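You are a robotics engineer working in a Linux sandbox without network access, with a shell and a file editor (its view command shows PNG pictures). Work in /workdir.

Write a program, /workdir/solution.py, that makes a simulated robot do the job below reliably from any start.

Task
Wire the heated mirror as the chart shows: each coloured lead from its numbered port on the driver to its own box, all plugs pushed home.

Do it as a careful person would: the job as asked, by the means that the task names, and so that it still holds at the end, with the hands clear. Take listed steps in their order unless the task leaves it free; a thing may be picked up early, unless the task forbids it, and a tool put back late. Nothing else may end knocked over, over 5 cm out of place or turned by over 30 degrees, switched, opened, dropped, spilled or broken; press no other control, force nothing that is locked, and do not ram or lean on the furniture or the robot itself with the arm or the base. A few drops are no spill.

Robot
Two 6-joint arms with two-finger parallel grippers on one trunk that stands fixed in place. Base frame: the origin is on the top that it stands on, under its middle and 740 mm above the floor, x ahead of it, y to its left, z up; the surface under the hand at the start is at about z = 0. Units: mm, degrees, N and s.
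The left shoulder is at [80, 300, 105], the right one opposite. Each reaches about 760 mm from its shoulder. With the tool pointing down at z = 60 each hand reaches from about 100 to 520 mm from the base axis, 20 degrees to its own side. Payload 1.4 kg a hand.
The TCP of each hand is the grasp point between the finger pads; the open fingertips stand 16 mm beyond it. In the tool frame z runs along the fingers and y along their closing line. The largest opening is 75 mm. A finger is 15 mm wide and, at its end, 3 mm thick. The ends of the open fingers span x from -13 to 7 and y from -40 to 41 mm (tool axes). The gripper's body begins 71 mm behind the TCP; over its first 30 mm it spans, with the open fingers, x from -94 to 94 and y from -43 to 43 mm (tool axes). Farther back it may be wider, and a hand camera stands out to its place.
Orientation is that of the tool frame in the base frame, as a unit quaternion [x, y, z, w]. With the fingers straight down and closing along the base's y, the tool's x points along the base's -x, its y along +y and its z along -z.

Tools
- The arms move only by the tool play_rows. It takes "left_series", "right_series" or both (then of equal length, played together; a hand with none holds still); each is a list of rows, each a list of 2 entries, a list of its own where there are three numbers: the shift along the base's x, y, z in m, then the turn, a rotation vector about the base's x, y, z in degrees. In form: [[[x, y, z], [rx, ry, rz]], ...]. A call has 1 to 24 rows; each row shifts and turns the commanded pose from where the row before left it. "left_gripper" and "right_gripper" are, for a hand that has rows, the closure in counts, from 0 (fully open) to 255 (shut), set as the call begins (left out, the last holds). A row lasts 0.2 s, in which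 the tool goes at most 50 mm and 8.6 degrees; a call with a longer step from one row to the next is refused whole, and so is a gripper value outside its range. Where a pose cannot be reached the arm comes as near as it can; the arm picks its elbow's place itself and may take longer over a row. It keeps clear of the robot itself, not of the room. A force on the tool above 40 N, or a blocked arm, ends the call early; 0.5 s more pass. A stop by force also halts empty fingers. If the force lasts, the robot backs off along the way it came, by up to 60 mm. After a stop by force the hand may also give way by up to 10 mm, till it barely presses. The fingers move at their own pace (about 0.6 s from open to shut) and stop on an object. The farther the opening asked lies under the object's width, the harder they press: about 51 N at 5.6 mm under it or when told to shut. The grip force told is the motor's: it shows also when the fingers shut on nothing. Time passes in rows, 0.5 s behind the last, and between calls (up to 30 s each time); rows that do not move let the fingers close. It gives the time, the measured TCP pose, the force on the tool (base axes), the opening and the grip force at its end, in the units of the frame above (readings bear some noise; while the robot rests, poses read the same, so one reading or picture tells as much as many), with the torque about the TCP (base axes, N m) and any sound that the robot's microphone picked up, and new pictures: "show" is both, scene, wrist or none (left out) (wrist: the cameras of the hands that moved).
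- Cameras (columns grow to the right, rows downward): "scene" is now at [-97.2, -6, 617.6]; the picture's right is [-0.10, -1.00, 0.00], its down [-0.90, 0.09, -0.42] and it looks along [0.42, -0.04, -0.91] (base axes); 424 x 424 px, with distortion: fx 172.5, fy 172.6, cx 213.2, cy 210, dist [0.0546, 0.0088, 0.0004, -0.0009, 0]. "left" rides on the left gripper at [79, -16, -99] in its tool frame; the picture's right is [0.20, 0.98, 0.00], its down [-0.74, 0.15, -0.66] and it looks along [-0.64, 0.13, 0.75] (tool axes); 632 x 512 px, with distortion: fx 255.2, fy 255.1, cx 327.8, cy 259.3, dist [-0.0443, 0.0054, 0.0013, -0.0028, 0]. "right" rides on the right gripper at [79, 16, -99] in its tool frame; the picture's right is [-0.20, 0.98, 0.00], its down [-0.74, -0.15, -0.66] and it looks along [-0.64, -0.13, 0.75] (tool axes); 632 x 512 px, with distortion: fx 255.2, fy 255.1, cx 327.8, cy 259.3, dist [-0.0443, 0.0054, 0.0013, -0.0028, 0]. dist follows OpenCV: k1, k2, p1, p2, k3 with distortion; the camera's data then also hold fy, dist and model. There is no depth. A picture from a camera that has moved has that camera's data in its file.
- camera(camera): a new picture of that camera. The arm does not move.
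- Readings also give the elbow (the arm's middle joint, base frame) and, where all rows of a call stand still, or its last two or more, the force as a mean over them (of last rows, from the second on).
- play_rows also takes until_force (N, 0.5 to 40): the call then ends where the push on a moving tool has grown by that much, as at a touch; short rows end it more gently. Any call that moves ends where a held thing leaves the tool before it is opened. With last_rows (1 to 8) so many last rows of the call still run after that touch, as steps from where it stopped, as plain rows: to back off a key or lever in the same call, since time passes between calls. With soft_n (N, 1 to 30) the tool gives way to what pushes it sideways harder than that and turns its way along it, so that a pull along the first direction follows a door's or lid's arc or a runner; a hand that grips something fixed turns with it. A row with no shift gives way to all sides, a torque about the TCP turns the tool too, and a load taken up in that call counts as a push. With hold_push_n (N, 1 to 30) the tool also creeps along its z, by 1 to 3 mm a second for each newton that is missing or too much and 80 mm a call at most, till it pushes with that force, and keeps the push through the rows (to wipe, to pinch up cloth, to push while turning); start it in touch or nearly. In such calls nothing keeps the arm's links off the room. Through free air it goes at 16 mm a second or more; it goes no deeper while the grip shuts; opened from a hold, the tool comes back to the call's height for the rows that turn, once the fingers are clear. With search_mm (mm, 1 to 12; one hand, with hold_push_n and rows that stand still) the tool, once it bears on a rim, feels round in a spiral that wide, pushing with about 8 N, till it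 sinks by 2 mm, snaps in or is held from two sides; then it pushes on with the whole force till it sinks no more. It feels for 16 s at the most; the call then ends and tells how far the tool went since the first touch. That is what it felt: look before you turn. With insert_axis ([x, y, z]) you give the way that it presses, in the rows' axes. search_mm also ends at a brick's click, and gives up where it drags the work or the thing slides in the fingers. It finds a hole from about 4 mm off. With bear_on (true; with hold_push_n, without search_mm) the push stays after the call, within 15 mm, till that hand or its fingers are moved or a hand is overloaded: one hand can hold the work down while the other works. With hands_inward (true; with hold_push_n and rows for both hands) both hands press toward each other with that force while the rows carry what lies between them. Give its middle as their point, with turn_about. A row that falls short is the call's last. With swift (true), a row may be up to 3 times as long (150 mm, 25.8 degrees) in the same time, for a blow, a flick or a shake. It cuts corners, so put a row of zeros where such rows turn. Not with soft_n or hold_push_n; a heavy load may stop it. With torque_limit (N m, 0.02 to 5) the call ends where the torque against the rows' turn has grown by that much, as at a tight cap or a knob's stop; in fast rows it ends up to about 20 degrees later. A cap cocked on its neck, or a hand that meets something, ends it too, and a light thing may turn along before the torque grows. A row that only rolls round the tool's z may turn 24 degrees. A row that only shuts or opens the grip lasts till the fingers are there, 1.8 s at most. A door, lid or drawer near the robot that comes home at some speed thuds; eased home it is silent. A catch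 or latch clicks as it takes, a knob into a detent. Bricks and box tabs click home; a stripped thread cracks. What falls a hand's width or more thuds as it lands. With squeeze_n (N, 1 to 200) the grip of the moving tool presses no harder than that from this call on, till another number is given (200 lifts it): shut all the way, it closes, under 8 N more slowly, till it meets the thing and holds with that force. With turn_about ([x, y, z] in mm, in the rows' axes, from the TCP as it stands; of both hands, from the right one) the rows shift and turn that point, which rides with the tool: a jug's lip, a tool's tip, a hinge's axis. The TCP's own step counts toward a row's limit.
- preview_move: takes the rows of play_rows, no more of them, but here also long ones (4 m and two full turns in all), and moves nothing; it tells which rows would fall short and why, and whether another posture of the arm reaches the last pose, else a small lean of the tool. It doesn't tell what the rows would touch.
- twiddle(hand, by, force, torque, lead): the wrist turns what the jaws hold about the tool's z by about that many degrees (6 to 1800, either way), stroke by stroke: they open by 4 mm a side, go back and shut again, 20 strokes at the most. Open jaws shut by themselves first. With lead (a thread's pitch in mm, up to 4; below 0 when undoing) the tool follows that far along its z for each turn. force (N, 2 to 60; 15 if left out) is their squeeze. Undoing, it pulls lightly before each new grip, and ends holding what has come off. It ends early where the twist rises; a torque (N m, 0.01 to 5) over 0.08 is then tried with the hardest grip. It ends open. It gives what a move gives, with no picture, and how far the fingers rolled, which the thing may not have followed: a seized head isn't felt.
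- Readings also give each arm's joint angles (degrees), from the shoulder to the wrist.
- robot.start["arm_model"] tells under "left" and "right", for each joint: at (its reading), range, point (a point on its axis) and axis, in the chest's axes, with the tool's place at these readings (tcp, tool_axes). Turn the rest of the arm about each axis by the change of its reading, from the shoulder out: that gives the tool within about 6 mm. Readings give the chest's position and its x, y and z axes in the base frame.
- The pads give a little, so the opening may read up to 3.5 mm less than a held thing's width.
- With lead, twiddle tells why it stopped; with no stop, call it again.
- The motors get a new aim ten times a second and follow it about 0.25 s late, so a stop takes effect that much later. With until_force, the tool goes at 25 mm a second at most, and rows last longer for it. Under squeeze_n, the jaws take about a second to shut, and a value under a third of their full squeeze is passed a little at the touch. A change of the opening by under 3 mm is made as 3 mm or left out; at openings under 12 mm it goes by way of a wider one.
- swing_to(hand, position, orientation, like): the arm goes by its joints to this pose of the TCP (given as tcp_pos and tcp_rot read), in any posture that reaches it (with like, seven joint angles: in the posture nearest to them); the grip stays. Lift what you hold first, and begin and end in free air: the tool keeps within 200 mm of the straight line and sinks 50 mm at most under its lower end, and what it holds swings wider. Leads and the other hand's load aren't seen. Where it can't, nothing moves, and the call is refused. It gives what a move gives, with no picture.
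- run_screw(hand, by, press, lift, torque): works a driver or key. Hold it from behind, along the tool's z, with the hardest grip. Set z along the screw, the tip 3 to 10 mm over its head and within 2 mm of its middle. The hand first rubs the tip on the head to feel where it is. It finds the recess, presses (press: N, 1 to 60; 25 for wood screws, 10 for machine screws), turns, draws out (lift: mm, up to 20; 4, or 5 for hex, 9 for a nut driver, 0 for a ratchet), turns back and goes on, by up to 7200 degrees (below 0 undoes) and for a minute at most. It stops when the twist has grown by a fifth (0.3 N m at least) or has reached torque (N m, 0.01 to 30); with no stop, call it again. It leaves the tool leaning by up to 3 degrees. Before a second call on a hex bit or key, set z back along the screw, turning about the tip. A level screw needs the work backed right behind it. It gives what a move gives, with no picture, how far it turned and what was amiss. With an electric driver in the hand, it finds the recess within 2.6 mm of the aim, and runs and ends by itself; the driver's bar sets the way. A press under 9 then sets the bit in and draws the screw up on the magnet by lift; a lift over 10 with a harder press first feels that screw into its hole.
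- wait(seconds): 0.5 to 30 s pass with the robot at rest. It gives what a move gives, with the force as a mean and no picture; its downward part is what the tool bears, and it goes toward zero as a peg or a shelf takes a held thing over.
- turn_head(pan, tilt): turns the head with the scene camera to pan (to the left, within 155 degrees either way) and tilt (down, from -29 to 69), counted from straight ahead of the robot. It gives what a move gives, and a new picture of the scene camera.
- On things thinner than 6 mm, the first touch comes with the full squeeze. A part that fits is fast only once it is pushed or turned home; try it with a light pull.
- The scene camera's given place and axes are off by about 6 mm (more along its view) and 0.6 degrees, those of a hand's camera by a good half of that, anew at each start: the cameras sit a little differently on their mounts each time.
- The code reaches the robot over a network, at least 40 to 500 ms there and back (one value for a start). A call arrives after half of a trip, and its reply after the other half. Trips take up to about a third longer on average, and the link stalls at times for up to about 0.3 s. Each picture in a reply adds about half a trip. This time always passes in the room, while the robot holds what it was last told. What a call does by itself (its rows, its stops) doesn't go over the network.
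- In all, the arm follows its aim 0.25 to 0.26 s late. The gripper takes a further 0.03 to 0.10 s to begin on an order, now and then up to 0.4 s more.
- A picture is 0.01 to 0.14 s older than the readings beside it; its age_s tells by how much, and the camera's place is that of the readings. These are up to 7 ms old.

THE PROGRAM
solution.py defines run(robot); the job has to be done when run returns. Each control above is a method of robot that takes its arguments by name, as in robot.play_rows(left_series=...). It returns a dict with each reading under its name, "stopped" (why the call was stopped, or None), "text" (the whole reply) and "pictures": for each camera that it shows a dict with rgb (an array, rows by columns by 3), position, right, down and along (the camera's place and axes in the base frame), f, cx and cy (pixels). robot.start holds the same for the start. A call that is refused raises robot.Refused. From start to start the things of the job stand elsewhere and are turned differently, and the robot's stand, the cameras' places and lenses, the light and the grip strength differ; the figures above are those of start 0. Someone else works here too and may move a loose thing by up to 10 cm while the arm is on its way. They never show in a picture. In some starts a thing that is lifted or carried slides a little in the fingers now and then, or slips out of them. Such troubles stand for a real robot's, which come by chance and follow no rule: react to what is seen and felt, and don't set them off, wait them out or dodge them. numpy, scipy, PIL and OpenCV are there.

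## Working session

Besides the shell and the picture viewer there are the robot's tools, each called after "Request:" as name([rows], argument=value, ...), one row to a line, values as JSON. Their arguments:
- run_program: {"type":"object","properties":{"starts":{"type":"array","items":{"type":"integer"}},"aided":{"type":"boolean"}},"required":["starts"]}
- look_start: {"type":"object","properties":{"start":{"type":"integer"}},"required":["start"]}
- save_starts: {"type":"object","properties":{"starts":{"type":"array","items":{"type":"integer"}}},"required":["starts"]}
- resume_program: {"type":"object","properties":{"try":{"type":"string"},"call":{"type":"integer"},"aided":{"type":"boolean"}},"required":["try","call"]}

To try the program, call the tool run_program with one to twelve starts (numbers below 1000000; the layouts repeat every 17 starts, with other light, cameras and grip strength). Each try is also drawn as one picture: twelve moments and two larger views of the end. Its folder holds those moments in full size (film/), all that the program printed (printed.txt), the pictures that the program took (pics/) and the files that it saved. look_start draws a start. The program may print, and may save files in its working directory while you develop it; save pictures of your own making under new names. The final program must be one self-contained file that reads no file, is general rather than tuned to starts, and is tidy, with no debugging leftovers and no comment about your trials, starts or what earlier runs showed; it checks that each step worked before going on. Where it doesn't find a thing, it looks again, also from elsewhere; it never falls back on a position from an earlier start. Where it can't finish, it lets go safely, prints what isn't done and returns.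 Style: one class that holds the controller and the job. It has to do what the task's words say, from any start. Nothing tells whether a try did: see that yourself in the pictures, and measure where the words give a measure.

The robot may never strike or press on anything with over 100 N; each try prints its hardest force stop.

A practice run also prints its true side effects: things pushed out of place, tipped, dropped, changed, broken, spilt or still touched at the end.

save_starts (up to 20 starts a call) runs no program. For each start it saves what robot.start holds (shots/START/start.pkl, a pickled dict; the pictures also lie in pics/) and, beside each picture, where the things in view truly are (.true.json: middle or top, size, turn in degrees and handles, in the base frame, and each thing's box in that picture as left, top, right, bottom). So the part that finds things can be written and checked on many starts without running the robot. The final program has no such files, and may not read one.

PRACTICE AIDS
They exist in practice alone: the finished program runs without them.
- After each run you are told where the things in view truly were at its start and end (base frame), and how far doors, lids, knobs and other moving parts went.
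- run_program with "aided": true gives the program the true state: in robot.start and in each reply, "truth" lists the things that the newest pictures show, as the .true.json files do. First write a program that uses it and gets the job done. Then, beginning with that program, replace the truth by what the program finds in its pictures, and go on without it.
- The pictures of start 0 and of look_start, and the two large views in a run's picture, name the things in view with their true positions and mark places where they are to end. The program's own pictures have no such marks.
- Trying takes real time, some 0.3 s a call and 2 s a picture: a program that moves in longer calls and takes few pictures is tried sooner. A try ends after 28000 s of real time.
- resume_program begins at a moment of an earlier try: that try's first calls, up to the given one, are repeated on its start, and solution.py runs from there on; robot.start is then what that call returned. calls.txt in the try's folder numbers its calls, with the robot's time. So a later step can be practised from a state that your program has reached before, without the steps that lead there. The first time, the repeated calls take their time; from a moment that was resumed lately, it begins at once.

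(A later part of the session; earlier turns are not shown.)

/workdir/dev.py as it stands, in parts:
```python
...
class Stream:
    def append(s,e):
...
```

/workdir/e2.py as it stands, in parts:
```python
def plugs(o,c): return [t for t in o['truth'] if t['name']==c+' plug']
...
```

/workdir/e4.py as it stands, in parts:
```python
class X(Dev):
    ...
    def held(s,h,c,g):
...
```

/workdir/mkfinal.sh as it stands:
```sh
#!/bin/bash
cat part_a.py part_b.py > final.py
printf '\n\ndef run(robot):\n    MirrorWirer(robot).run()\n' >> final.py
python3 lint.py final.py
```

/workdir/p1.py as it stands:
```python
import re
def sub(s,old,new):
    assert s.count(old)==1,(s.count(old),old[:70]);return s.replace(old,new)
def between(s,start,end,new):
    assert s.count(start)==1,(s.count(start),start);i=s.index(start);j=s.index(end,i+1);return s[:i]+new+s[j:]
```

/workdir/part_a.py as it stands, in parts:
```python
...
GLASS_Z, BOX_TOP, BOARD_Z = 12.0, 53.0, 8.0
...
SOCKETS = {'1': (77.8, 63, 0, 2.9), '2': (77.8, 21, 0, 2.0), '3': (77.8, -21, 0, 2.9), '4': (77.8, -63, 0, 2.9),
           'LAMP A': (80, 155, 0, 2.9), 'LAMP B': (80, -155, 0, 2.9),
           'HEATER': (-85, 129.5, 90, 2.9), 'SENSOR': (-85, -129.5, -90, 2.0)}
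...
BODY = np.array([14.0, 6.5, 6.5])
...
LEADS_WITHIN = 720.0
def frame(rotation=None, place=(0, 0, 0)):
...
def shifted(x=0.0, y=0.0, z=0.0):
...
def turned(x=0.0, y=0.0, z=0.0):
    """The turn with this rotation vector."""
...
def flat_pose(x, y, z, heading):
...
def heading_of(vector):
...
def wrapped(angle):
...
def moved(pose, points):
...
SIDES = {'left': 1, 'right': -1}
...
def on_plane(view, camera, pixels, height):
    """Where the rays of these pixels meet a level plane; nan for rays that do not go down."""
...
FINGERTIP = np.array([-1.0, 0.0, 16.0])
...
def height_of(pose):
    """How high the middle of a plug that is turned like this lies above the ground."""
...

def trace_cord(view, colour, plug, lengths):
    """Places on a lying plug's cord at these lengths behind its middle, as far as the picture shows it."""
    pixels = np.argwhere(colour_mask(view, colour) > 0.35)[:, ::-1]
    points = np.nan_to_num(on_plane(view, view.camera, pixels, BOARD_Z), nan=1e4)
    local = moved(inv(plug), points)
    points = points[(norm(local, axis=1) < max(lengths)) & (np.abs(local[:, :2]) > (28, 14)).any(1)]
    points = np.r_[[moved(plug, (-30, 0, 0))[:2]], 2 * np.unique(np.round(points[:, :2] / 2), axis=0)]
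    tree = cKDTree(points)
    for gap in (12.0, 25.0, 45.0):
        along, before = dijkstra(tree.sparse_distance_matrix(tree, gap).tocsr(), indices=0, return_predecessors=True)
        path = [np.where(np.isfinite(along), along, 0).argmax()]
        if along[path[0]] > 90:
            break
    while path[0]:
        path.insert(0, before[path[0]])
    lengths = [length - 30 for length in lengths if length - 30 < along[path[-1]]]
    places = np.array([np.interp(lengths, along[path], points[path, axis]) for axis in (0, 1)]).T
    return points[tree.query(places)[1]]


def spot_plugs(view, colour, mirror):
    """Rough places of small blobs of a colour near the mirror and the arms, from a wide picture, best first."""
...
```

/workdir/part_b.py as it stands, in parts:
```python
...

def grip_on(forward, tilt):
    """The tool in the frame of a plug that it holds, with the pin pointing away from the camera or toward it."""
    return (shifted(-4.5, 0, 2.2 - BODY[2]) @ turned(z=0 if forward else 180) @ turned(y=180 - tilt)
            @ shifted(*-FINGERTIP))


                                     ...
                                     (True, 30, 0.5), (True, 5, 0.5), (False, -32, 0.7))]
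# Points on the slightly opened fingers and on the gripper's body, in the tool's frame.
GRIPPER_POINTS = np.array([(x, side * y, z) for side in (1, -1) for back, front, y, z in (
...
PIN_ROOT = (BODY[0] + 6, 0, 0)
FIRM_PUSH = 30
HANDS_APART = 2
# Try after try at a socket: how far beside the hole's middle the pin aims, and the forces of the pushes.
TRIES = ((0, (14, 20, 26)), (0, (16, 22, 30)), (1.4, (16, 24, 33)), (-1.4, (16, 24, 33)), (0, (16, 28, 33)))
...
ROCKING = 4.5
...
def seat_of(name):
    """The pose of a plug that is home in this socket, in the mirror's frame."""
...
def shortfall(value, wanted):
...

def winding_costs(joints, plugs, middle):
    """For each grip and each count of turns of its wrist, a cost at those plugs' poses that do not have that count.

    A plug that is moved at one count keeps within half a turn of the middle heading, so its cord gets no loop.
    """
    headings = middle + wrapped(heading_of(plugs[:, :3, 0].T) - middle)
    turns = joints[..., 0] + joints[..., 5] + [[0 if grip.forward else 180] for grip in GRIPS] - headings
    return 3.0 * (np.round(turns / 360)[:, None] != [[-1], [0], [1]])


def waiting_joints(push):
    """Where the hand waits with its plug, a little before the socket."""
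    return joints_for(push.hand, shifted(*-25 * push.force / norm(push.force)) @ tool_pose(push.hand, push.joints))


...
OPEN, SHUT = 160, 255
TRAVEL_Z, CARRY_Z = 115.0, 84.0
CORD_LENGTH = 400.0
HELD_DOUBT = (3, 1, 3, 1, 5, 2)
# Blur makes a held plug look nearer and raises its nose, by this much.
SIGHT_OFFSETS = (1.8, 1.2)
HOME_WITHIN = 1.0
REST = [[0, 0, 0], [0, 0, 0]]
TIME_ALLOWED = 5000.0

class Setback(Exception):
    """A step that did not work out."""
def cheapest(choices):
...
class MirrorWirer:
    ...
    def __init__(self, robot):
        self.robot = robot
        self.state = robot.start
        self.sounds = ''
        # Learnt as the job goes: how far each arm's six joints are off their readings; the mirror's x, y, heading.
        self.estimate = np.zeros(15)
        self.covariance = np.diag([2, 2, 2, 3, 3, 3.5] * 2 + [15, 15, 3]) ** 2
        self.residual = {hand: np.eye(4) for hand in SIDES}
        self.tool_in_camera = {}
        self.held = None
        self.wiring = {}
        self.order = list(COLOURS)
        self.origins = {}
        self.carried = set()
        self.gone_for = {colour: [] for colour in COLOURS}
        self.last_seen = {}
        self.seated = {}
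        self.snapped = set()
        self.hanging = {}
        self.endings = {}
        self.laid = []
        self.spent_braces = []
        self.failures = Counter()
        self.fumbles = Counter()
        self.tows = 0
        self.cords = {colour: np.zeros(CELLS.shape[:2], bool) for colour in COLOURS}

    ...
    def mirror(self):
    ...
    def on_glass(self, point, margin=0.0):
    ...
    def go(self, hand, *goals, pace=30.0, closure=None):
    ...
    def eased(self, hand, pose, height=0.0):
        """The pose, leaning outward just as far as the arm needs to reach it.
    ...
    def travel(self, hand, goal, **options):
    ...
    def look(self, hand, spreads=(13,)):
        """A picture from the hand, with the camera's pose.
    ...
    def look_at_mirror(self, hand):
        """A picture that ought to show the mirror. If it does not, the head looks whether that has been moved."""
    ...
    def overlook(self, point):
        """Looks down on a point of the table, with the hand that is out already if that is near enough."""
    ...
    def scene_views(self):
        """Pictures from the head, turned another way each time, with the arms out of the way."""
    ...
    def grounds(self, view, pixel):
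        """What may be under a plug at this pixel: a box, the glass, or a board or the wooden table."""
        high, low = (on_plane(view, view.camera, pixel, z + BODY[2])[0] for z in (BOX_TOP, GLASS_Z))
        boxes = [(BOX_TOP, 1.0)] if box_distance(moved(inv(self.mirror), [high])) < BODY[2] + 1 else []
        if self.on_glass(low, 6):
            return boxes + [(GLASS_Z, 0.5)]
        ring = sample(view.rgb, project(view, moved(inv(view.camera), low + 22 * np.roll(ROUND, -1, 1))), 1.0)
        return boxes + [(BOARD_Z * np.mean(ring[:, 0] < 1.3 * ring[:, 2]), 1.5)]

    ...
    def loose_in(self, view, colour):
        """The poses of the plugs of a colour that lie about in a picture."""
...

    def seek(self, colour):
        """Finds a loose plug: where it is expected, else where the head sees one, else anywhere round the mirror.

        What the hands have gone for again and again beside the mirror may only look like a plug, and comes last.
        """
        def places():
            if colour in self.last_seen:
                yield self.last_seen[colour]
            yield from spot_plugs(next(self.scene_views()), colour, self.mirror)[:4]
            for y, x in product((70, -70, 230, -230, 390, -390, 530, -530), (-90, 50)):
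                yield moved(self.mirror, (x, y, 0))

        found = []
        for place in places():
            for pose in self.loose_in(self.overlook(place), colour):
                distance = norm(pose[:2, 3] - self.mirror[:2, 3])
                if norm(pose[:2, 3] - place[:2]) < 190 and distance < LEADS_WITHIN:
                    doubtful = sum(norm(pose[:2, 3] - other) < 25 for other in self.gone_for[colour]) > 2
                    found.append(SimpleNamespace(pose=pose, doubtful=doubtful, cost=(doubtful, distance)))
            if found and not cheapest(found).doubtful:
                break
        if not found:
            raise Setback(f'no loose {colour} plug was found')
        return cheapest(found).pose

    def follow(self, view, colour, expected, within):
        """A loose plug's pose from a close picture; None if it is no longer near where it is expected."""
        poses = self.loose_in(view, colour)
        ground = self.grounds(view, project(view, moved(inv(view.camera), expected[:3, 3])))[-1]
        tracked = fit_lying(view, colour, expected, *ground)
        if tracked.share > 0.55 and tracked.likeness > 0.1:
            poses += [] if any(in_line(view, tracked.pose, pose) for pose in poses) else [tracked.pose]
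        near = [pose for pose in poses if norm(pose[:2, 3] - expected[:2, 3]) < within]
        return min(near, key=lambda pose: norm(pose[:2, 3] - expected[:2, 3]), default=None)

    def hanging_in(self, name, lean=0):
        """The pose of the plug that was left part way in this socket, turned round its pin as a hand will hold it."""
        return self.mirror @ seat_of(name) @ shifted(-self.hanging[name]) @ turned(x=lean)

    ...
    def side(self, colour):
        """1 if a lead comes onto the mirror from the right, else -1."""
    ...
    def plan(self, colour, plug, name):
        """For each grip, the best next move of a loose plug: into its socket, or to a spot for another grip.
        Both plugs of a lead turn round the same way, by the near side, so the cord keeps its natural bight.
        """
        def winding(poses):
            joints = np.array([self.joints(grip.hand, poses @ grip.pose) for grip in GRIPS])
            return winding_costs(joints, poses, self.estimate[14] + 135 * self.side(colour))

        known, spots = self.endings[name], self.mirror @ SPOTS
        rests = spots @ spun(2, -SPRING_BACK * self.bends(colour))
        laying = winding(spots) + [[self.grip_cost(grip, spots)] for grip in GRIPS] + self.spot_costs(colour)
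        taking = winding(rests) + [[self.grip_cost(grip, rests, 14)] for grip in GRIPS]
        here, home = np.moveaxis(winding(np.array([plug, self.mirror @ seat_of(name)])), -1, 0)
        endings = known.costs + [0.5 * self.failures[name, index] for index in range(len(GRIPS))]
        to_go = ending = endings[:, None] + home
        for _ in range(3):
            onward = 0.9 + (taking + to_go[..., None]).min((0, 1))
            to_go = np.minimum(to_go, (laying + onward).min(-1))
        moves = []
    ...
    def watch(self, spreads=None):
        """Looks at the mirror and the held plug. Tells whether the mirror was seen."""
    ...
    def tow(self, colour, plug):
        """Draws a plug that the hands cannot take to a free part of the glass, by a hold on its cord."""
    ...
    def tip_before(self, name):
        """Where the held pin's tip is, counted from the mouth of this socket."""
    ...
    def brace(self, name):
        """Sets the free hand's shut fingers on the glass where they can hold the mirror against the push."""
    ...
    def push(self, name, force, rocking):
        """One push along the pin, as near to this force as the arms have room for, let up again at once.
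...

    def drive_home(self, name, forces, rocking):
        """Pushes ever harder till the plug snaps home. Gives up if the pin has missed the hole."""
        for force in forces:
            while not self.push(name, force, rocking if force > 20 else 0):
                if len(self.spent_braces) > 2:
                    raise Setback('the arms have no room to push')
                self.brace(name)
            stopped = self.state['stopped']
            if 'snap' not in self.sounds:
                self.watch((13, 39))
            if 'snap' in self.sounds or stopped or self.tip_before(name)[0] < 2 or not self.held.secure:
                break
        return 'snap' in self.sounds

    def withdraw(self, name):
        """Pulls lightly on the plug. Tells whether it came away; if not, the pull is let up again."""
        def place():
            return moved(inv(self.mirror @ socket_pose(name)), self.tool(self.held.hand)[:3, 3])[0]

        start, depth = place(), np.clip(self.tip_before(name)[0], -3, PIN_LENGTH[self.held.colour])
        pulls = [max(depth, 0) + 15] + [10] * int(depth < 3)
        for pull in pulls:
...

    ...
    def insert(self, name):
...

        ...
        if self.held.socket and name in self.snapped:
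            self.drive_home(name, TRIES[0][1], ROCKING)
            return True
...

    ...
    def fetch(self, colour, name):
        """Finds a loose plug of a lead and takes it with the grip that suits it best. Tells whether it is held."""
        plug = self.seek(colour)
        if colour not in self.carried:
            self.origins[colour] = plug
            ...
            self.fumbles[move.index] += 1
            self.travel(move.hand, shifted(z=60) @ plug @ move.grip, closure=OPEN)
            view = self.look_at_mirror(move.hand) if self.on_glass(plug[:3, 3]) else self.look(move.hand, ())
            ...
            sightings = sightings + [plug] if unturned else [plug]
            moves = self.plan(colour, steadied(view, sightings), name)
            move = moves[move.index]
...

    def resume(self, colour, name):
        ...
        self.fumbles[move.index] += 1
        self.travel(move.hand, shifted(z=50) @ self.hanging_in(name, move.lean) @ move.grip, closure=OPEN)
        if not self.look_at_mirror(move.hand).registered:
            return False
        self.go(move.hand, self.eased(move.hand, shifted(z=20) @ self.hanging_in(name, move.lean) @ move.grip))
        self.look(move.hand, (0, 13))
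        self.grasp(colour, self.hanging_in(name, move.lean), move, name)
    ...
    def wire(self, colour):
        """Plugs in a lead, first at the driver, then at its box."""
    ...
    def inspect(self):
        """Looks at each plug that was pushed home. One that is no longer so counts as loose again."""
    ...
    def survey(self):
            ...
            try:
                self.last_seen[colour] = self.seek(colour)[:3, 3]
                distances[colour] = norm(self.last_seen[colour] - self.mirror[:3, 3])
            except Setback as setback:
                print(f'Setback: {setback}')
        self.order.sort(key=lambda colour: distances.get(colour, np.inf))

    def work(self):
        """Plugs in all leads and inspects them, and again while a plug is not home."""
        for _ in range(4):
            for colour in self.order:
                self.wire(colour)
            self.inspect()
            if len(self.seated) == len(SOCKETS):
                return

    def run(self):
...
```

View /workdir/v/a.png

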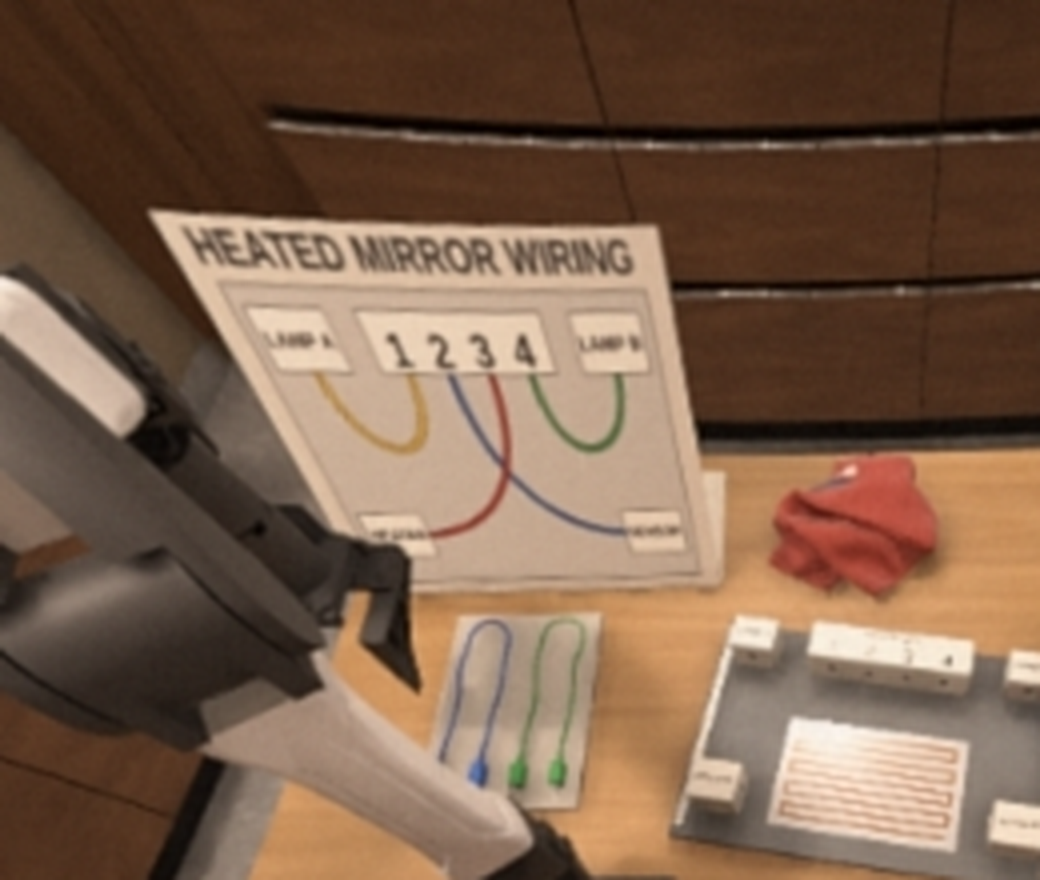

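```bash
cd /workdir; cat > p30.py <<'E'
from p1 import sub, between
a=open('part_a_v1.py').read(); s=open('part_b_v1.py').read()

# 1 grips
s=between(s,'def grip_on(forward, tilt):','# Points on the slightly opened','''def grip_on(forward, tilt, back):
    """The tool in the frame of a plug that it holds, with the pin pointing away from the camera or toward it."""
    return (shifted(-back, 0, 2.2 - BODY[2]) @ turned(z=0 if forward else 180) @ turned(y=180 - tilt)
            @ shifted(*-FINGERTIP))


GRIPS = [SimpleNamespace(hand=hand, forward=forward, pose=grip_on(forward, tilt, back), cost=cost) for hand in SIDES
         for forward, tilt, back, cost in ((True, 20, 4.5, 0.0), (False, 0, 4.5, 0.1), (False, -20, 4.5, 0.25),
                                           (False, 15, 4.5, 0.2), (True, 30, 4.5, 0.5), (True, 8, 7.0, 0.5),
                                           (False, -32, 4.5, 0.7))]
''')

# 2 follow-up push
s=between(s,'    def drive_home(self','    def withdraw(self','''    def drive_home(self, name, forces, rocking):
        """Pushes ever harder till the plug snaps, and once more, as it snaps before it is quite home.

        Gives up if the pin has missed the hole.
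        """
        for force in forces:
            while not self.push(name, force, rocking if force > 20 else 0):
                if len(self.spent_braces) > 2:
                    raise Setback('the arms have no room to push')
                self.brace(name)
            stopped = self.state['stopped']
            if 'snap' not in self.sounds:
                self.watch((13, 39))
            if 'snap' in self.sounds and not stopped:
                self.push(name, max(force, LAST_PUSH), -rocking)
            if 'snap' in self.sounds or stopped or self.tip_before(name)[0] < 2 or not self.held.secure:
                break
        return 'snap' in self.sounds

''')
s=sub(s,'FIRM_PUSH = 30\n','FIRM_PUSH, LAST_PUSH = 30, 22\n')
s=sub(s,'self.drive_home(name, TRIES[0][1], ROCKING)','self.drive_home(name, TRIES[1][1], ROCKING)')

# 3 resume
s=sub(s,'''        self.travel(move.hand, shifted(z=50) @ self.hanging_in(name, move.lean) @ move.grip, closure=OPEN)
''','''        before = shifted(z=50) @ self.hanging_in(name, move.lean) @ shifted(-35)
        self.travel(move.hand, before @ move.grip, closure=OPEN)
''')
s=sub(s,'''        self.go(move.hand, self.eased(move.hand, shifted(z=20) @ self.hanging_in(name, move.lean) @ move.grip))
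''','''        above = shifted(z=20) @ self.hanging_in(name, move.lean) @ move.grip
        self.go(move.hand, self.eased(move.hand, shifted(z=20) @ above), self.eased(move.hand, above), pace=20.0)
''')

# 4 perch
a=sub(a,'''def trace_cord(view''','''def crossing(sight, other):
    """Where two lines of sight, each an eye and a point, cross; None if they miss or run too nearly alike."""
    eyes, points = np.moveaxis([sight, other], 1, 0)
    ways = (points - eyes) / norm(points - eyes, axis=1, keepdims=True)
    ends = eyes + ways * np.linalg.lstsq(ways.T * (1, -1), eyes[1] - eyes[0], rcond=None)[0][:, None]
    return ends.mean(0) if ways[0] @ ways[1] < np.cos(np.radians(15)) and norm(ends[0] - ends[1]) < 3.5 else None


def trace_cord(view''')
s=sub(s,'''        self.last_seen = {}
''','''        self.last_seen = {}
        self.perch = None
''')
s=sub(s,'''        """What may be under a plug at this pixel: a box, the glass, or a board or the wooden table."""
''','''        """What may be under a plug at this pixel: its known perch, a box, the glass, a board or the wooden table."""
        if self.perch and norm(on_plane(view, view.camera, pixel, self.perch.place[2]) - self.perch.place) < 20:
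            return [(self.perch.ground, 1.5)]
''')
s=between(s,'    def seek(self, colour):','    def follow(self','''    def sight_of(self, view, plug):
        """The line from the camera to a plug, in the mirror's frame; None if the picture did not show the mirror."""
        return moved(inv(self.mirror), [view.camera[:3, 3], plug[:3, 3]]) if view.registered else None

    def seek(self, colour):
        """Finds a loose plug: where it is expected, else where the head sees one, else anywhere round the mirror.

        What the hands have gone for again and again beside the mirror may only look like a plug, and comes last.
        """
        def places():
            if colour in self.last_seen:
                yield self.last_seen[colour]
            yield from spot_plugs(next(self.scene_views()), colour, self.mirror)[:4]
            for place in SEARCH_PLACES:
                yield moved(self.mirror, (*place, 0))

        found, self.perch = [], None
        for place in places():
            view = self.overlook(place)
            for pose in self.loose_in(view, colour):
                distance = norm(pose[:2, 3] - self.mirror[:2, 3])
                if norm(pose[:2, 3] - place[:2]) < 190 and distance < LEADS_WITHIN:
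                    doubtful = sum(norm(pose[:2, 3] - other) < 25 for other in self.gone_for[colour]) > 2
                    found.append(SimpleNamespace(pose=pose, sight=self.sight_of(view, pose), doubtful=doubtful,
                                                 cost=(doubtful, distance)))
            if found and not cheapest(found).doubtful:
                return cheapest(found)
        self.gone_for[colour] = []
        return cheapest(found) if found else None

    def cord_end(self, colour):
        """Where the cord from a lead's seated plug is last seen, as the pose that the other plug would have there."""
        for name in set(self.wiring[colour]) & set(self.seated):
            view = self.overlook(self.mirror[:3, 3])
            places = trace_cord(view, colour, self.mirror @ seat_of(name), np.arange(40, CORD_LENGTH, 10))
            if len(places) > 15:
                return flat_pose(*places[-1], BOARD_Z, heading_of(places[-1] - places[-4]))
        raise Setback(f'no loose {colour} plug was found')

''')
s=sub(s,'''    def hanging_in(self''','''    def hover(self, colour, expected, move, first_sight):
        """Looks at a loose plug from above it. Two lines of sight tell whether it is perched on something."""
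        self.travel(move.hand, shifted(z=60) @ expected @ move.grip, closure=OPEN)
        view = self.look_at_mirror(move.hand) if self.on_glass(expected[:3, 3]) else self.look(move.hand, ())
        plug = self.follow(view, colour, expected, 40)
        if plug is not None and view.registered and first_sight is not None:
            place = crossing(first_sight, self.sight_of(view, plug))
            if place is not None and plug[2, 3] + 5 < place[2] < BOX_TOP + 15:
                self.perch = SimpleNamespace(place=moved(self.mirror, place), ground=place[2] - height_of(plug))
                plug = self.follow(view, colour, frame(plug[:3, :3], self.perch.place), 12)
        return view, plug

    def hanging_in(self''')
s=between(s,'        plug = self.seek(colour)\n        if colour not in self.carried','        if colour not in self.carried','''        found = self.seek(colour)
        if found is None:
            self.tow(colour, self.cord_end(colour))
            return False
        plug = found.pose
''')
s=between(s,'''            self.travel(move.hand, shifted(z=60) @ plug @ move.grip, closure=OPEN)''','''            moves = self.plan(colour, steadied''','''            expected, (view, plug) = plug, self.hover(colour, plug, move, found.sight)
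            if plug is None:
                return False
            unturned = expected[:3, 0] @ plug[:3, 0] > 0.8
            sightings = sightings + [plug] if unturned else [plug]
''')
s=sub(s,'''            try:
                self.last_seen[colour] = self.seek(colour)[:3, 3]
                distances[colour] = norm(self.last_seen[colour] - self.mirror[:3, 3])
            except Setback as setback:
                print(f'Setback: {setback}')
''','''            try:
                found = self.seek(colour)
            except Setback as setback:
                print(f'Setback: {setback}')
                continue
            if found:
                self.last_seen[colour] = found.pose[:3, 3]
                distances[colour] = norm(self.last_seen[colour] - self.mirror[:3, 3])
''')
s=sub(s,'''CORD_LENGTH = 400.0
''','''CORD_LENGTH = 400.0
# Where, in the mirror's frame, the hands look for a plug: on the glass, behind the boxes and ever farther out.
SEARCH_PLACES = sorted([*product((-90, 50), (70, -70, 230, -230, 390, -390, 530, -530)),
                        *product([170], (0, 150, -150))], key=norm)
''')

# 6 winding
s=between(s,'def winding_costs(joints','def waiting_joints','''def windings(joints, plugs, middle):
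    """For each grip and each count of turns of its wrist, how far plugs at these poses are wound from the middle.

    A plug that keeps within half a turn of the middle heading gets no loop in its cord.
    """
    headings = wrapped(heading_of(plugs[:, :3, 0].T) - middle)
    turns = joints[..., 0] + joints[..., 5] + [[0 if grip.forward else 180] for grip in GRIPS] - middle - headings
    return np.abs(headings + 360 * (np.round(turns / 360)[:, None] - [[-1], [0], [1]]))


''')
s=sub(s,'''        def winding(poses):
            joints = np.array([self.joints(grip.hand, poses @ grip.pose) for grip in GRIPS])
            return winding_costs(joints, poses, self.estimate[14] + 135 * self.side(colour))
''','''        def winding(poses, tightness_cost=0.0):
            joints = np.array([self.joints(grip.hand, poses @ grip.pose) for grip in GRIPS])
            wound = windings(joints, poses, self.estimate[14] + 135 * self.side(colour))
            return 3.0 * (wound > 180) + tightness_cost * shortfall(305, wound)
''')
s=sub(s,'laying = winding(spots) + [[','laying = winding(spots, 0.02) + [[')

# 7 time and rounds
s=sub(s,'TIME_ALLOWED = 5000.0','TIME_ALLOWED = 3200.0')
s=sub(s,'''        for _ in range(4):
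            for colour in self.order:
                self.wire(colour)
            self.inspect()
            if len(self.seated) == len(SOCKETS):
                return
''','''        for _ in range(6):
            for colour in self.order:
                self.wire(colour)
            self.inspect()
            if len(self.seated) == len(SOCKETS) or self.state['time'] > TIME_ALLOWED:
                return
''')
open('part_a.py','w').write(a);open('part_b.py','w').write(s)
E
python3 p30.py && ./mkfinal.sh; diff <(cat part_b_v1.py) part_b.py | grep -c '^[<>]'; sed -n '/def fetch/,/def advance/p' part_b.py
```

```text
unused top ['run']
unused methods ['__init__']
unused attrs set()
unused fields []
unknown self. set()
122
    def fetch(self, colour, name):
        """Finds a loose plug of a lead and takes it with the grip that suits it best. Tells whether it is held."""
        found = self.seek(colour)
        if found is None:
            self.tow(colour, self.cord_end(colour))
            return False
        plug = found.pose
        if colour not in self.carried:
            self.origins[colour] = plug
        if not self.on_glass(plug[:3, 3]):
            self.gone_for[colour].append(plug[:2, 3])
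        self.last_seen[colour] = plug[:3, 3]
        move, sightings = cheapest(self.plan(colour, plug, name)), [plug]
        while np.isfinite(move.cost) and sum(self.fumbles.values()) < FUMBLES_ALLOWED:
            self.fumbles[move.index] += 1
            expected, (view, plug) = plug, self.hover(colour, plug, move, found.sight)
            if plug is None:
                return False
            unturned = expected[:3, 0] @ plug[:3, 0] > 0.8
            sightings = sightings + [plug] if unturned else [plug]
            moves = self.plan(colour, steadied(view, sightings), name)
            move = moves[move.index]
            if unturned and move.cost < cheapest(moves).cost + 1.2 * sum(self.fumbles.values()):
                return self.take(colour, sightings, move)
            move = cheapest(moves)
        self.tow(colour, plug)
        return False

    def resume(self, colour, name):
        """Goes back to the plug that was left part way in a socket."""
        move = cheapest(self.plan(colour, self.hanging_in(name), name))
        if np.isinf(move.cost):
            raise Setback(f'no hand can push the plug in {name}')
        self.fumbles[move.index] += 1
        before = shifted(z=50) @ self.hanging_in(name, move.lean) @ shifted(-35)
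        self.travel(move.hand, before @ move.grip, closure=OPEN)
        if not self.look_at_mirror(move.hand).registered:
            return False
        above = shifted(z=20) @ self.hanging_in(name, move.lean) @ move.grip
        self.go(move.hand, self.eased(move.hand, shifted(z=20) @ above), self.eased(move.hand, above), pace=20.0)
        self.look(move.hand, (0, 13))
        self.grasp(colour, self.hanging_in(name, move.lean), move, name)
        return True

    def advance(self, colour, name):
```

```bash
cd /workdir; sed "s/part_a.py/part_a_v1.py/; s/part_b.py/part_b_v1.py/" t37.py > t37v1.py
(python3 t37.py 0 1 2 3 4 5 6 7 8 > /tmp/n1.txt &  python3 t37.py 9 10 11 12 13 14 15 16 > /tmp/n2.txt & python3 t37v1.py 0 1 2 3 4 5 6 7 8 > /tmp/o1.txt & python3 t37v1.py 9 10 11 12 13 14 15 16 > /tmp/o2.txt; wait) 2>&1 | tail; cat /tmp/n1.txt /tmp/n2.txt > /tmp/n.txt; cat /tmp/o1.txt /tmp/o2.txt > /tmp/o.txt; diff /tmp/o.txt /tmp/n.txt; wc -l /tmp/n.txt
```

```text
Still running in the background as job /tmp/bash_jobs.1000/2906c544a980 (pid 15939).
```

```bash
cd /workdir; ls runs/045_start227 runs/045_start230; cat runs/045_start227/printed.txt; cat runs/045_start230/printed.txt; sed -n 560,600p runs/045_start227/calls.txt | cut -c1-110; cat t81.py
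```

```text
runs/045_start227:
calls.txt
film
film.png
pics
printed.txt
solution.py

runs/045_start230:
calls.txt
film
film.png
pics
printed.txt
solution.py
Setback: the left hand did not arrive
Setback: no loose red plug was found
Setback: no loose red plug was found
Setback: no loose red plug was found
Setback: no loose red plug was found
Setback: no loose red plug was found
Setback: no loose red plug was found
Setback: no loose red plug was found
Setback: no loose red plug was found
Setback: no loose red plug was found
Setback: no loose red plug was found
Setback: no loose red plug was found
Setback: no loose red plug was found
Setback: no loose red plug was found
Setback: no loose red plug was found
Setback: no loose red plug was found
Setback: no loose red plug was found
Setback: no loose red plug was found
Setback: no loose red plug was found
Setback: no loose red plug was found
Setback: no loose red plug was found
Setback: no loose red plug was found
Setback: no loose red plug was found
Setback: no loose red plug was found
Setback: no loose red plug was found
Not done: no plug is home in 2, HEATER.
Setback: the fingers closed on more than the red cord
Setback: the left hand was held back, as by a cord
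Setback: something keeps the fingers from the red plug
Setback: something keeps the fingers from the red plug
Setback: something keeps the fingers from the red plug
Setback: the left hand did not arrive
Setback: the left arm cannot reach its goal
Setback: the left arm cannot reach its goal
Setback: something keeps the fingers from the blue plug
Setback: something keeps the fingers from the blue plug
Setback: something keeps the fingers from the blue plug
Setback: the right hand was held back, as by a cord
Setback: something keeps the fingers from the blue plug
Setback: something keeps the fingers from the blue plug
Setback: something keeps the fingers from the blue plug
Setback: the left hand was held back, as by a cord
Setback: something keeps the fingers from the blue plug
Setback: something keeps the fingers from the blue plug
Setback: something keeps the fingers from the blue plug
Setback: the left hand was held back, as by a cord
Setback: something keeps the fingers from the blue plug
Setback: something keeps the fingers from the blue plug
Setback: something keeps the fingers from the blue plug
Setback: the right hand was held back, as by a cord
Setback: something keeps the fingers from the blue plug
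Setback: something keeps the fingers from the blue plug
Setback: something keeps the fingers from the blue plug
Not done: no plug is home in SENSOR.
560 958.5 s camera
561 960.8 s play_rows
562 960.9 s camera
563 966.2 s play_rows
564 971.7 s play_rows
565 972.8 s play_rows
566 973.0 s camera
567 975.3 s play_rows
568 975.5 s camera
569 980.7 s play_rows
570 984.8 s play_rows
571 984.9 s camera
572 987.2 s play_rows
573 987.4 s camera
574 991.9 s play_rows
575 997.2 s play_rows
576 997.3 s camera
577 999.9 s play_rows
578 1000.1 s camera
579 1004.4 s play_rows
580 1006.9 s play_rows
581 1007.0 s camera
582 1009.3 s play_rows
583 1009.5 s camera
584 1012.9 s play_rows
585 1014.6 s play_rows
586 1014.7 s camera
587 1017.4 s play_rows
588 1017.7 s camera
589 1020.4 s play_rows
590 1022.5 s play_rows
591 1022.6 s camera
592 1025.2 s play_rows
593 1025.3 s camera
594 1029.0 s play_rows
595 1030.6 s play_rows
596 1030.8 s camera
597 1033.3 s play_rows
598 1033.4 s camera
599 1035.3 s play_rows
600 1040.8 s play_rows
# t81.py run first last step cols : contact sheet of the hand pictures of an unaided try
import sys,glob,re,cv2,numpy as np
run,a,b,step,cols=sys.argv[1],*map(int,sys.argv[2:6]);w=1800//cols
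num=lambda f:int(re.findall(r'(\d+)_\w+\.png',f)[0])
F=[f for f in sorted(glob.glob('runs/%s/pics/*.png'%run),key=num) if a<=num(f)<=b and 'scene' not in f][::step]
ims=[]
for f in F:
    im=cv2.resize(cv2.imread(f)[:380,20:612],(w,int(w*380/592)),interpolation=cv2.INTER_AREA);cv2.putText(im,f.split('/')[-1][:-4],(4,16),0,.55,(255,0,255),2);ims.append(im)
ims+=[np.zeros_like(ims[0])]*(-len(ims)%cols)
cv2.imwrite('v/a.png',np.vstack([np.hstack(ims[i:i+cols]) for i in range(0,len(ims),cols)]));print(len(F))
```

```bash
cd /workdir; nproc; uptime; cat t82.py; cat /tmp/n1.txt /tmp/n2.txt /tmp/o1.txt /tmp/o2.txt | wc -l; ls runs/045_start230/pics | tail -3; ls runs/045_start227/pics | tail -3; wc -l runs/045_start2{27,30}/calls.txt; grep -n turn_head runs/045_start227/calls.txt | head -20 | cut -c1-60
```

```text
2
 01:00:33 up 1 day,  4:52,  0 users,  load average: 4.11, 3.60, 2.07
# t82.py run mx my mh socket colour first last : zoomed crops of a socket, with the depth measured offline
import sys,glob,json,re
exec(open('final_v1.py').read())
from PIL import Image
np.set_printoptions(precision=1,suppress=True)
run,mx,my,mh,n,c,a,b=sys.argv[1],*map(float,sys.argv[2:5]),sys.argv[5],sys.argv[6],int(sys.argv[7]),int(sys.argv[8]);step=int(sys.argv[9]) if len(sys.argv)>9 else 1
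num=lambda f:int(re.findall(r'(\d+)_\w+\.png',f)[0])
F=[f for f in sorted(glob.glob('runs/%s/pics/*.png'%run),key=num) if a<=num(f)<=b and 'scene' not in f][::step]
M=flat_pose(mx,my,0,mh);crops=[]
for f in F:
    pic=json.load(open(f[:-3]+'json'));pic['rgb']=np.array(Image.open(f).convert('RGB'));v=make_view(pic)
    p=moved(inv(v.pose)@M,seat_of(n)[:3,3]);u=project(v,p)
    if not(norm(p)<270 and 20<u[0]<610 and 20<u[1]<330): continue
    fit=fit_mirror(v,inv(v.pose)@M,39);v.camera=M@inv(fit.pose);d=MirrorWirer.depth_in(SimpleNamespace(mirror=M),v,c,n)
    u=project(v,moved(fit.pose if fit.share>.55 else inv(v.pose)@M,seat_of(n)[:3,3]))
    im=cv2.resize(cv2.getRectSubPix(pic['rgb'][...,::-1].copy(),(120,100),(float(u[0]),float(u[1]))),None,fx=2.5,fy=2.5,interpolation=cv2.INTER_CUBIC)
    t='%d %d/%.2f d=%s'%(num(f),fit.good,fit.share,d if d is None else round(float(d),1));cv2.putText(im,t,(4,16),0,.55,(255,0,255),2);crops.append(im);print(t,end=' | ')
crops=crops[:24];crops+=[np.zeros_like(crops[0])]*(-len(crops)%6)
cv2.imwrite('v/a.png',np.vstack([np.hstack(crops[i:i+6]) for i in range(0,len(crops),6)]))
0
995_right.png
999_left.json
999_left.png
996_right.png
999_left.json
999_left.png
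  2431 runs/045_start227/calls.txt
  2150 runs/045_start230/calls.txt
  4581 total
3:3 7.8 s turn_head
4:4 9.8 s turn_head
5:5 11.7 s turn_head
548:548 933.3 s turn_head
604:604 1048.4 s turn_head
660:660 1163.4 s turn_head
716:716 1277.7 s turn_head
772:772 1392.5 s turn_head
828:828 1507.7 s turn_head
1295:1295 2186.5 s turn_head
1351:1351 2302.5 s turn_head
1407:1407 2417.1 s turn_head
1463:1463 2533.0 s turn_head
1519:1519 2647.9 s turn_head
1575:1575 2764.9 s turn_head
1674:1674 2957.3 s turn_head
1730:1730 3074.4 s turn_head
1786:1786 3192.2 s turn_head
1842:1842 3309.9 s turn_head
1898:1898 3426.6 s turn_head
```

```bash
cd /workdir; kill -- -$(cat /tmp/bash_jobs.1000/2906c544a980/pid); sleep 1; export OMP_NUM_THREADS=1 OPENBLAS_NUM_THREADS=1; time (timeout 250 python3 -u t37.py 0 5 9 14 > /tmp/n1.txt & timeout 250 python3 -u t37v1.py 0 5 9 14 > /tmp/o1.txt; wait); cat /tmp/o1.txt /tmp/n1.txt
```

```text
0 [288 -26 -11] G l1(3.1) l4 | l1(3.4) l0b88 r0 Y r1(2.4) r0 | r1(2.9) r0b-40 l0 B l1(1.8) l0 | l1(3.0) r3 R r1(1.7)b28 r0 | r1(1.8)b34 l1
5 [ 300 -220 -11] G r1(1.7) r0 | r1(1.8) r0 Y r1(2.3) r0 | r1(3.5) r0b-88 l0 B l1(2.3) l0 | l1(2.0) r3 R r1(1.6) r0 | r6(3.4) l3
0 [288 -26 -11] G l1(3.1) l4 | l1(3.4) l0b88 r0 Y r1(2.4) r0 | r1(2.9) r0b-40 l0 B l1(1.8) l0 | l1(3.0) r3 R r1(1.7)b28 r0 | r1(1.8)b34 l1
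5 [ 300 -220 -11] G r1(1.7) r0 | r1(1.8) r0 Y r1(2.3) r0 | r1(3.5) r0b-88 l0 B l1(2.3) l0 | l1(2.0) r3 R r1(1.6) r0 | r6(3.4) l3
real	4m10.015s
user	7m21.211s
sys	0m27.841s
```

```bash
cd /workdir; ps aux --sort=-%cpu | head -5 | cut -c1-160; export OMP_NUM_THREADS=1; time python3 -c "
import numpy as np,time
t=time.time();a=np.random.rand(1000,1000);[a@a for _ in range(5)];print(time.time()-t)
t=time.time();x=0
for i in range(10**7):x+=i
print(time.time()-t)"; sed -n 505,560p runs/045_start227/calls.txt | awk '{printf "%s:%s ",$1,substr($4,1,4)}'
```

```text
USER       PID %CPU %MEM    VSZ   RSS TTY      STAT START   TIME COMMAND
agent    16163 50.0  0.0   7696  3324 ?        S    01:05   0:00 cut -c1-160
root         1  0.6  0.3  67780 15348 ?        S<Ll  2026  11:27 /process_api --firecracker-init --addr 0.0.0.0:2024 --max-ws-buffer-size 32768 --block-local-co
root     15056  0.5  0.0      0     0 ?        I    00:23   0:13 [kdamond.0]
0.20282292366027832
0.7850666046142578
505:prev 506:prev 507:prev 508:prev 509:prev 510:prev 511:prev 512:prev 513:play 514:came 515:play 516:came 517:play 518:came 519:play 520:came 521:play 522:play 523:prev 524:play 525:play 526:play 527:play 528:play 529:play 530:play 531:play 532:play 533:play 534:play 535:play 536:came 537:play 538:came 539:play 540:play 541:play 542:play 543:play 544:play 545:play 546:came 547:play 548:turn 549:play 550:play 551:came 552:play 553:came 554:play 555:came 556:play 557:came 558:play 559:play 560:came real	0m1.158s
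user	0m1.057s
sys	0m0.059s
```

```bash
cd /workdir; python3 t81.py 045_start227 490 603 2 5; ls runs/045_start227/film
```

```text
12
00_0s.png
01_90s.png
02_262s.png
03_719s.png
04_1048s.png
05_1508s.png
06_2173s.png
07_2533s.png
08_2957s.png
09_3543s.png
10_3977s.png
11_4520s.png
```

View /workdir/v/a.png

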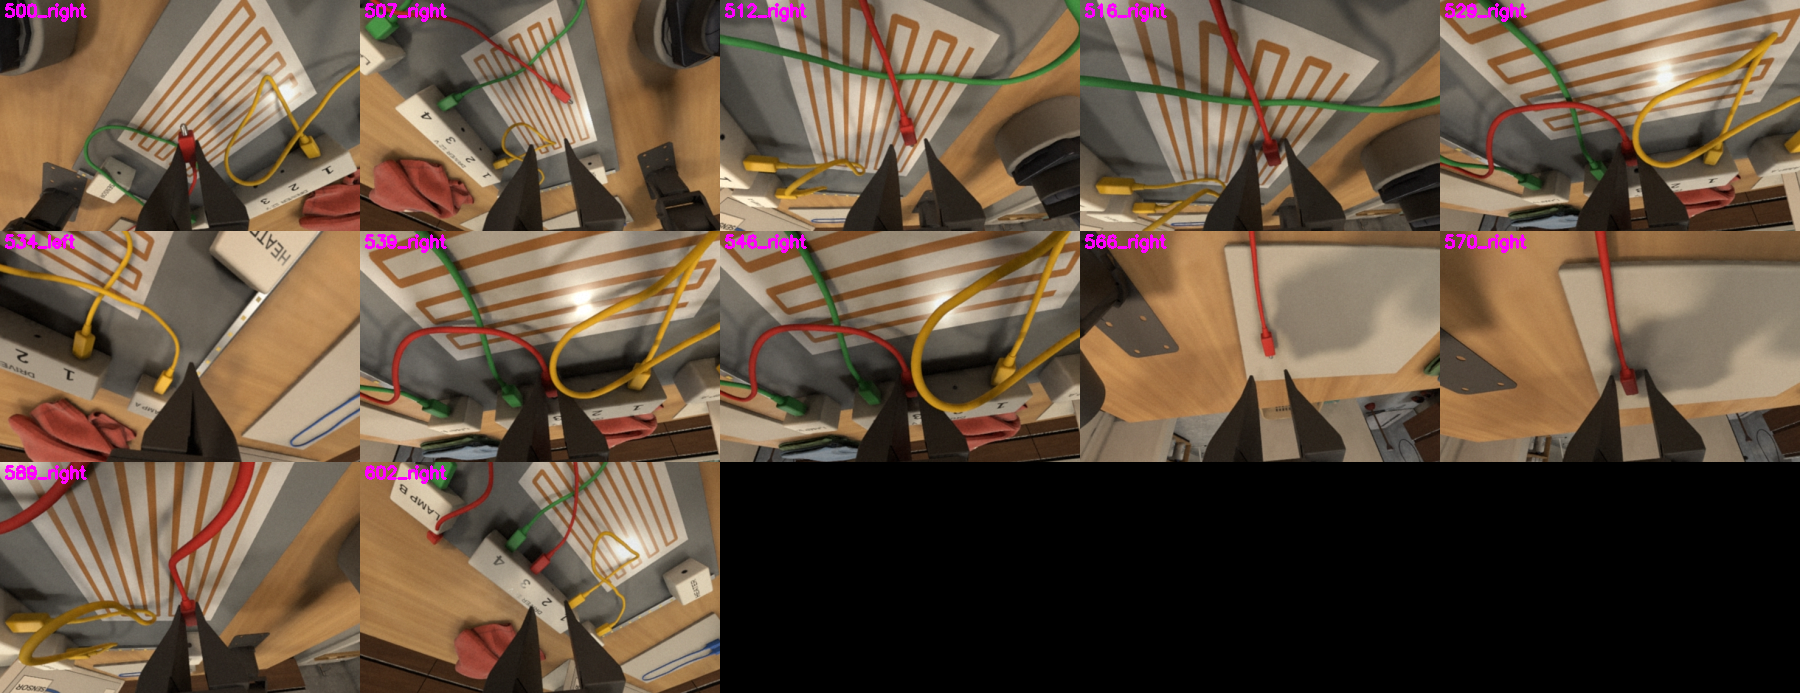

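```bash
cd /workdir; export OMP_NUM_THREADS=1; ls runs/045_start227/pics/*.png | wc -l; ls runs/045_start227/pics/*scene.png | sed 's/.*\///; s/_scene.png//' | sort -n | tr '\n' ' '; echo; tail -3 runs/045_start227/calls.txt; grep -n turn_head runs/045_start227/calls.txt | awk '{printf "%s ",$1}'
```

```text
819
000 004 005 006 599 657 714 771 828 885 1359 1415 1471 1527 1583 1639 1739 1795 1851 1907 1963 2019 2121 2177 2233 2289 2345 2401 
2429 4515.2 s play_rows
2430 4515.3 s camera
2431 4520.2 s play_rows
```

```bash
cd /workdir; export OMP_NUM_THREADS=1; python3 t82.py 045_start227 258.5 -0.5 -13.1 2 blue 1040 1356 2
```

```text
1041 97/0.71 d=1.5 | 1047 99/0.74 d=1.9 | 1054 78/0.57 d=None | 1058 93/0.69 d=1.3 | 1065 96/0.73 d=1.2 | 1070 94/0.73 d=0.9 | 1076 93/0.68 d=1.2 | 1082 103/0.72 d=1.3 | 1087 101/0.71 d=1.5 | 1093 95/0.70 d=0.8 | 1113 148/0.81 d=2.8 | 1118 125/0.75 d=1.7 | 1126 126/0.75 d=0.4 | 1132 125/0.75 d=0.9 | 1138 135/0.75 d=0.9 | 1144 126/0.73 d=0.4 | 1150 133/0.76 d=0.9 | 1156 120/0.74 d=1.7 | 1162 124/0.74 d=0.8 | 1168 123/0.74 d=-0.1 | 1174 112/0.72 d=0.8 | 1178 115/0.72 d=0.8 | 1184 121/0.74 d=0.8 | 1191 122/0.73 d=1.1 | 1197 117/0.73 d=1.0 | 1201 117/0.72 d=1.1 | 1208 118/0.73 d=0.8 | 1286 276/0.78 d=1.4 | 1305 298/0.74 d=None | 1332 268/0.79 d=3.3 | 1336 242/0.84 d=2.8 | 1340 184/0.79 d=2.5 | 
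```

View /workdir/v/a.png

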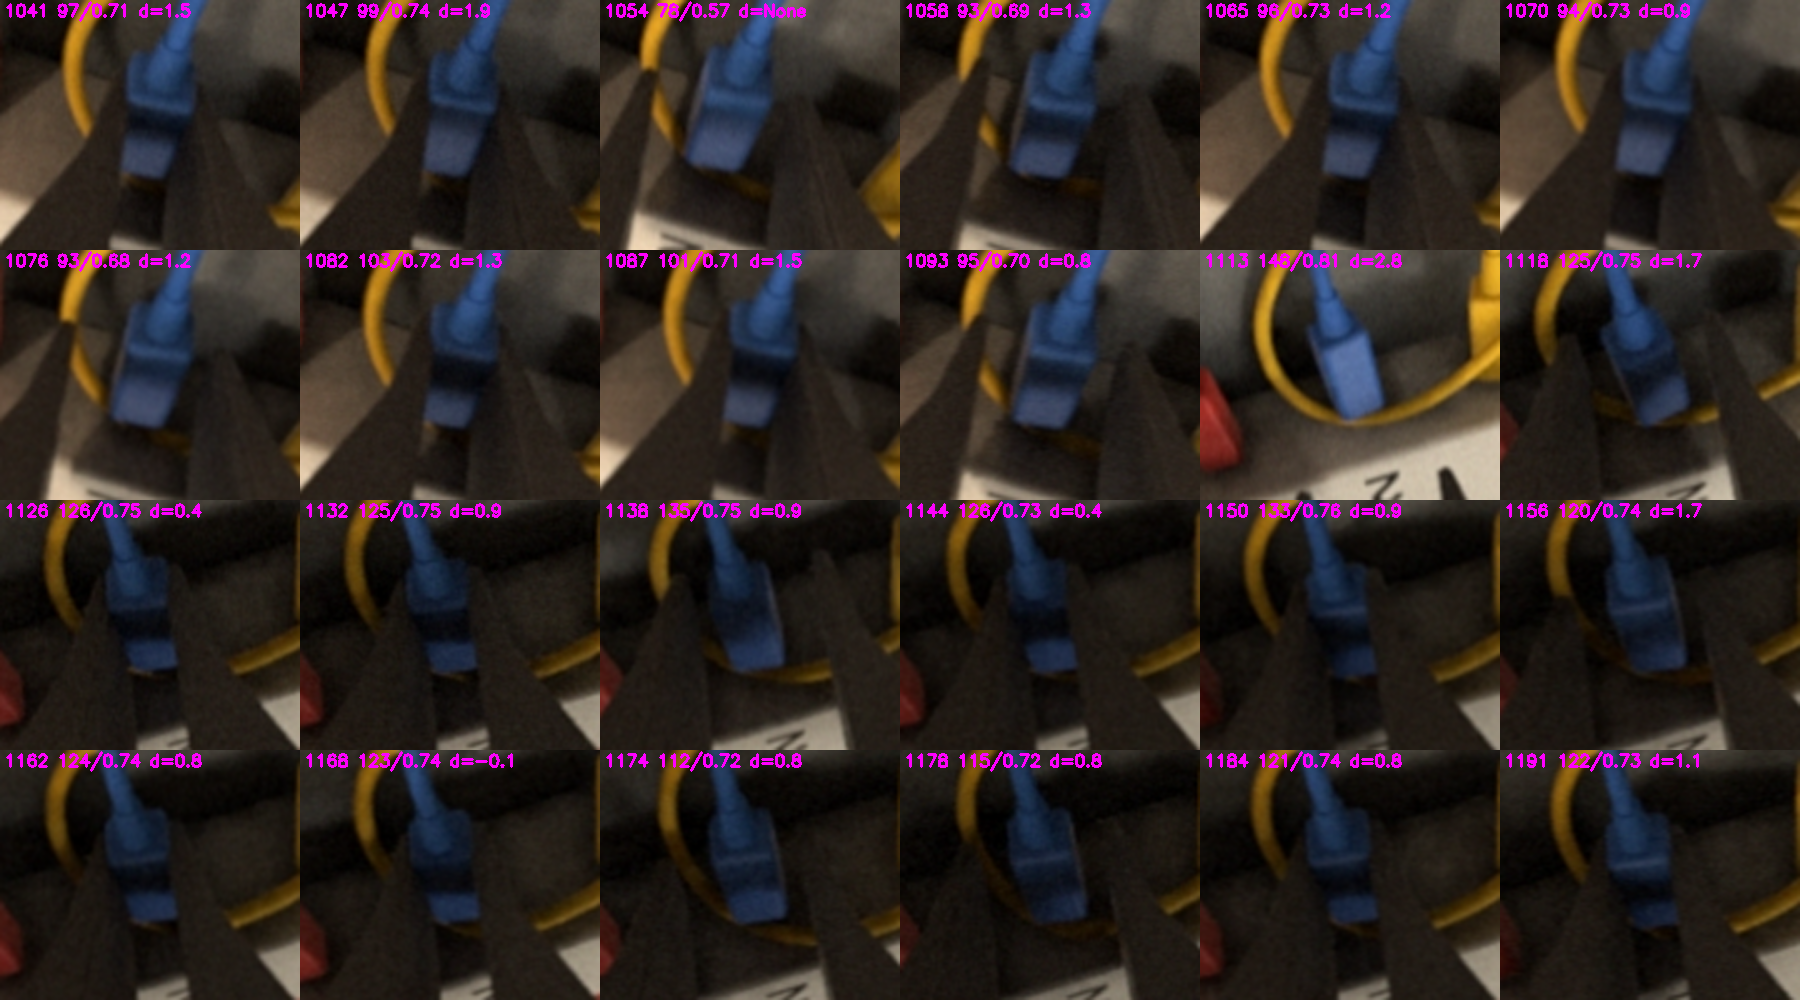

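```bash
cd /workdir; export OMP_NUM_THREADS=1; python3 t81.py 045_start227 940 1035 1 6; cp v/a.png v/b.png; python3 t81.py 045_start227 270 500 2 6
```

```text
27
26
```

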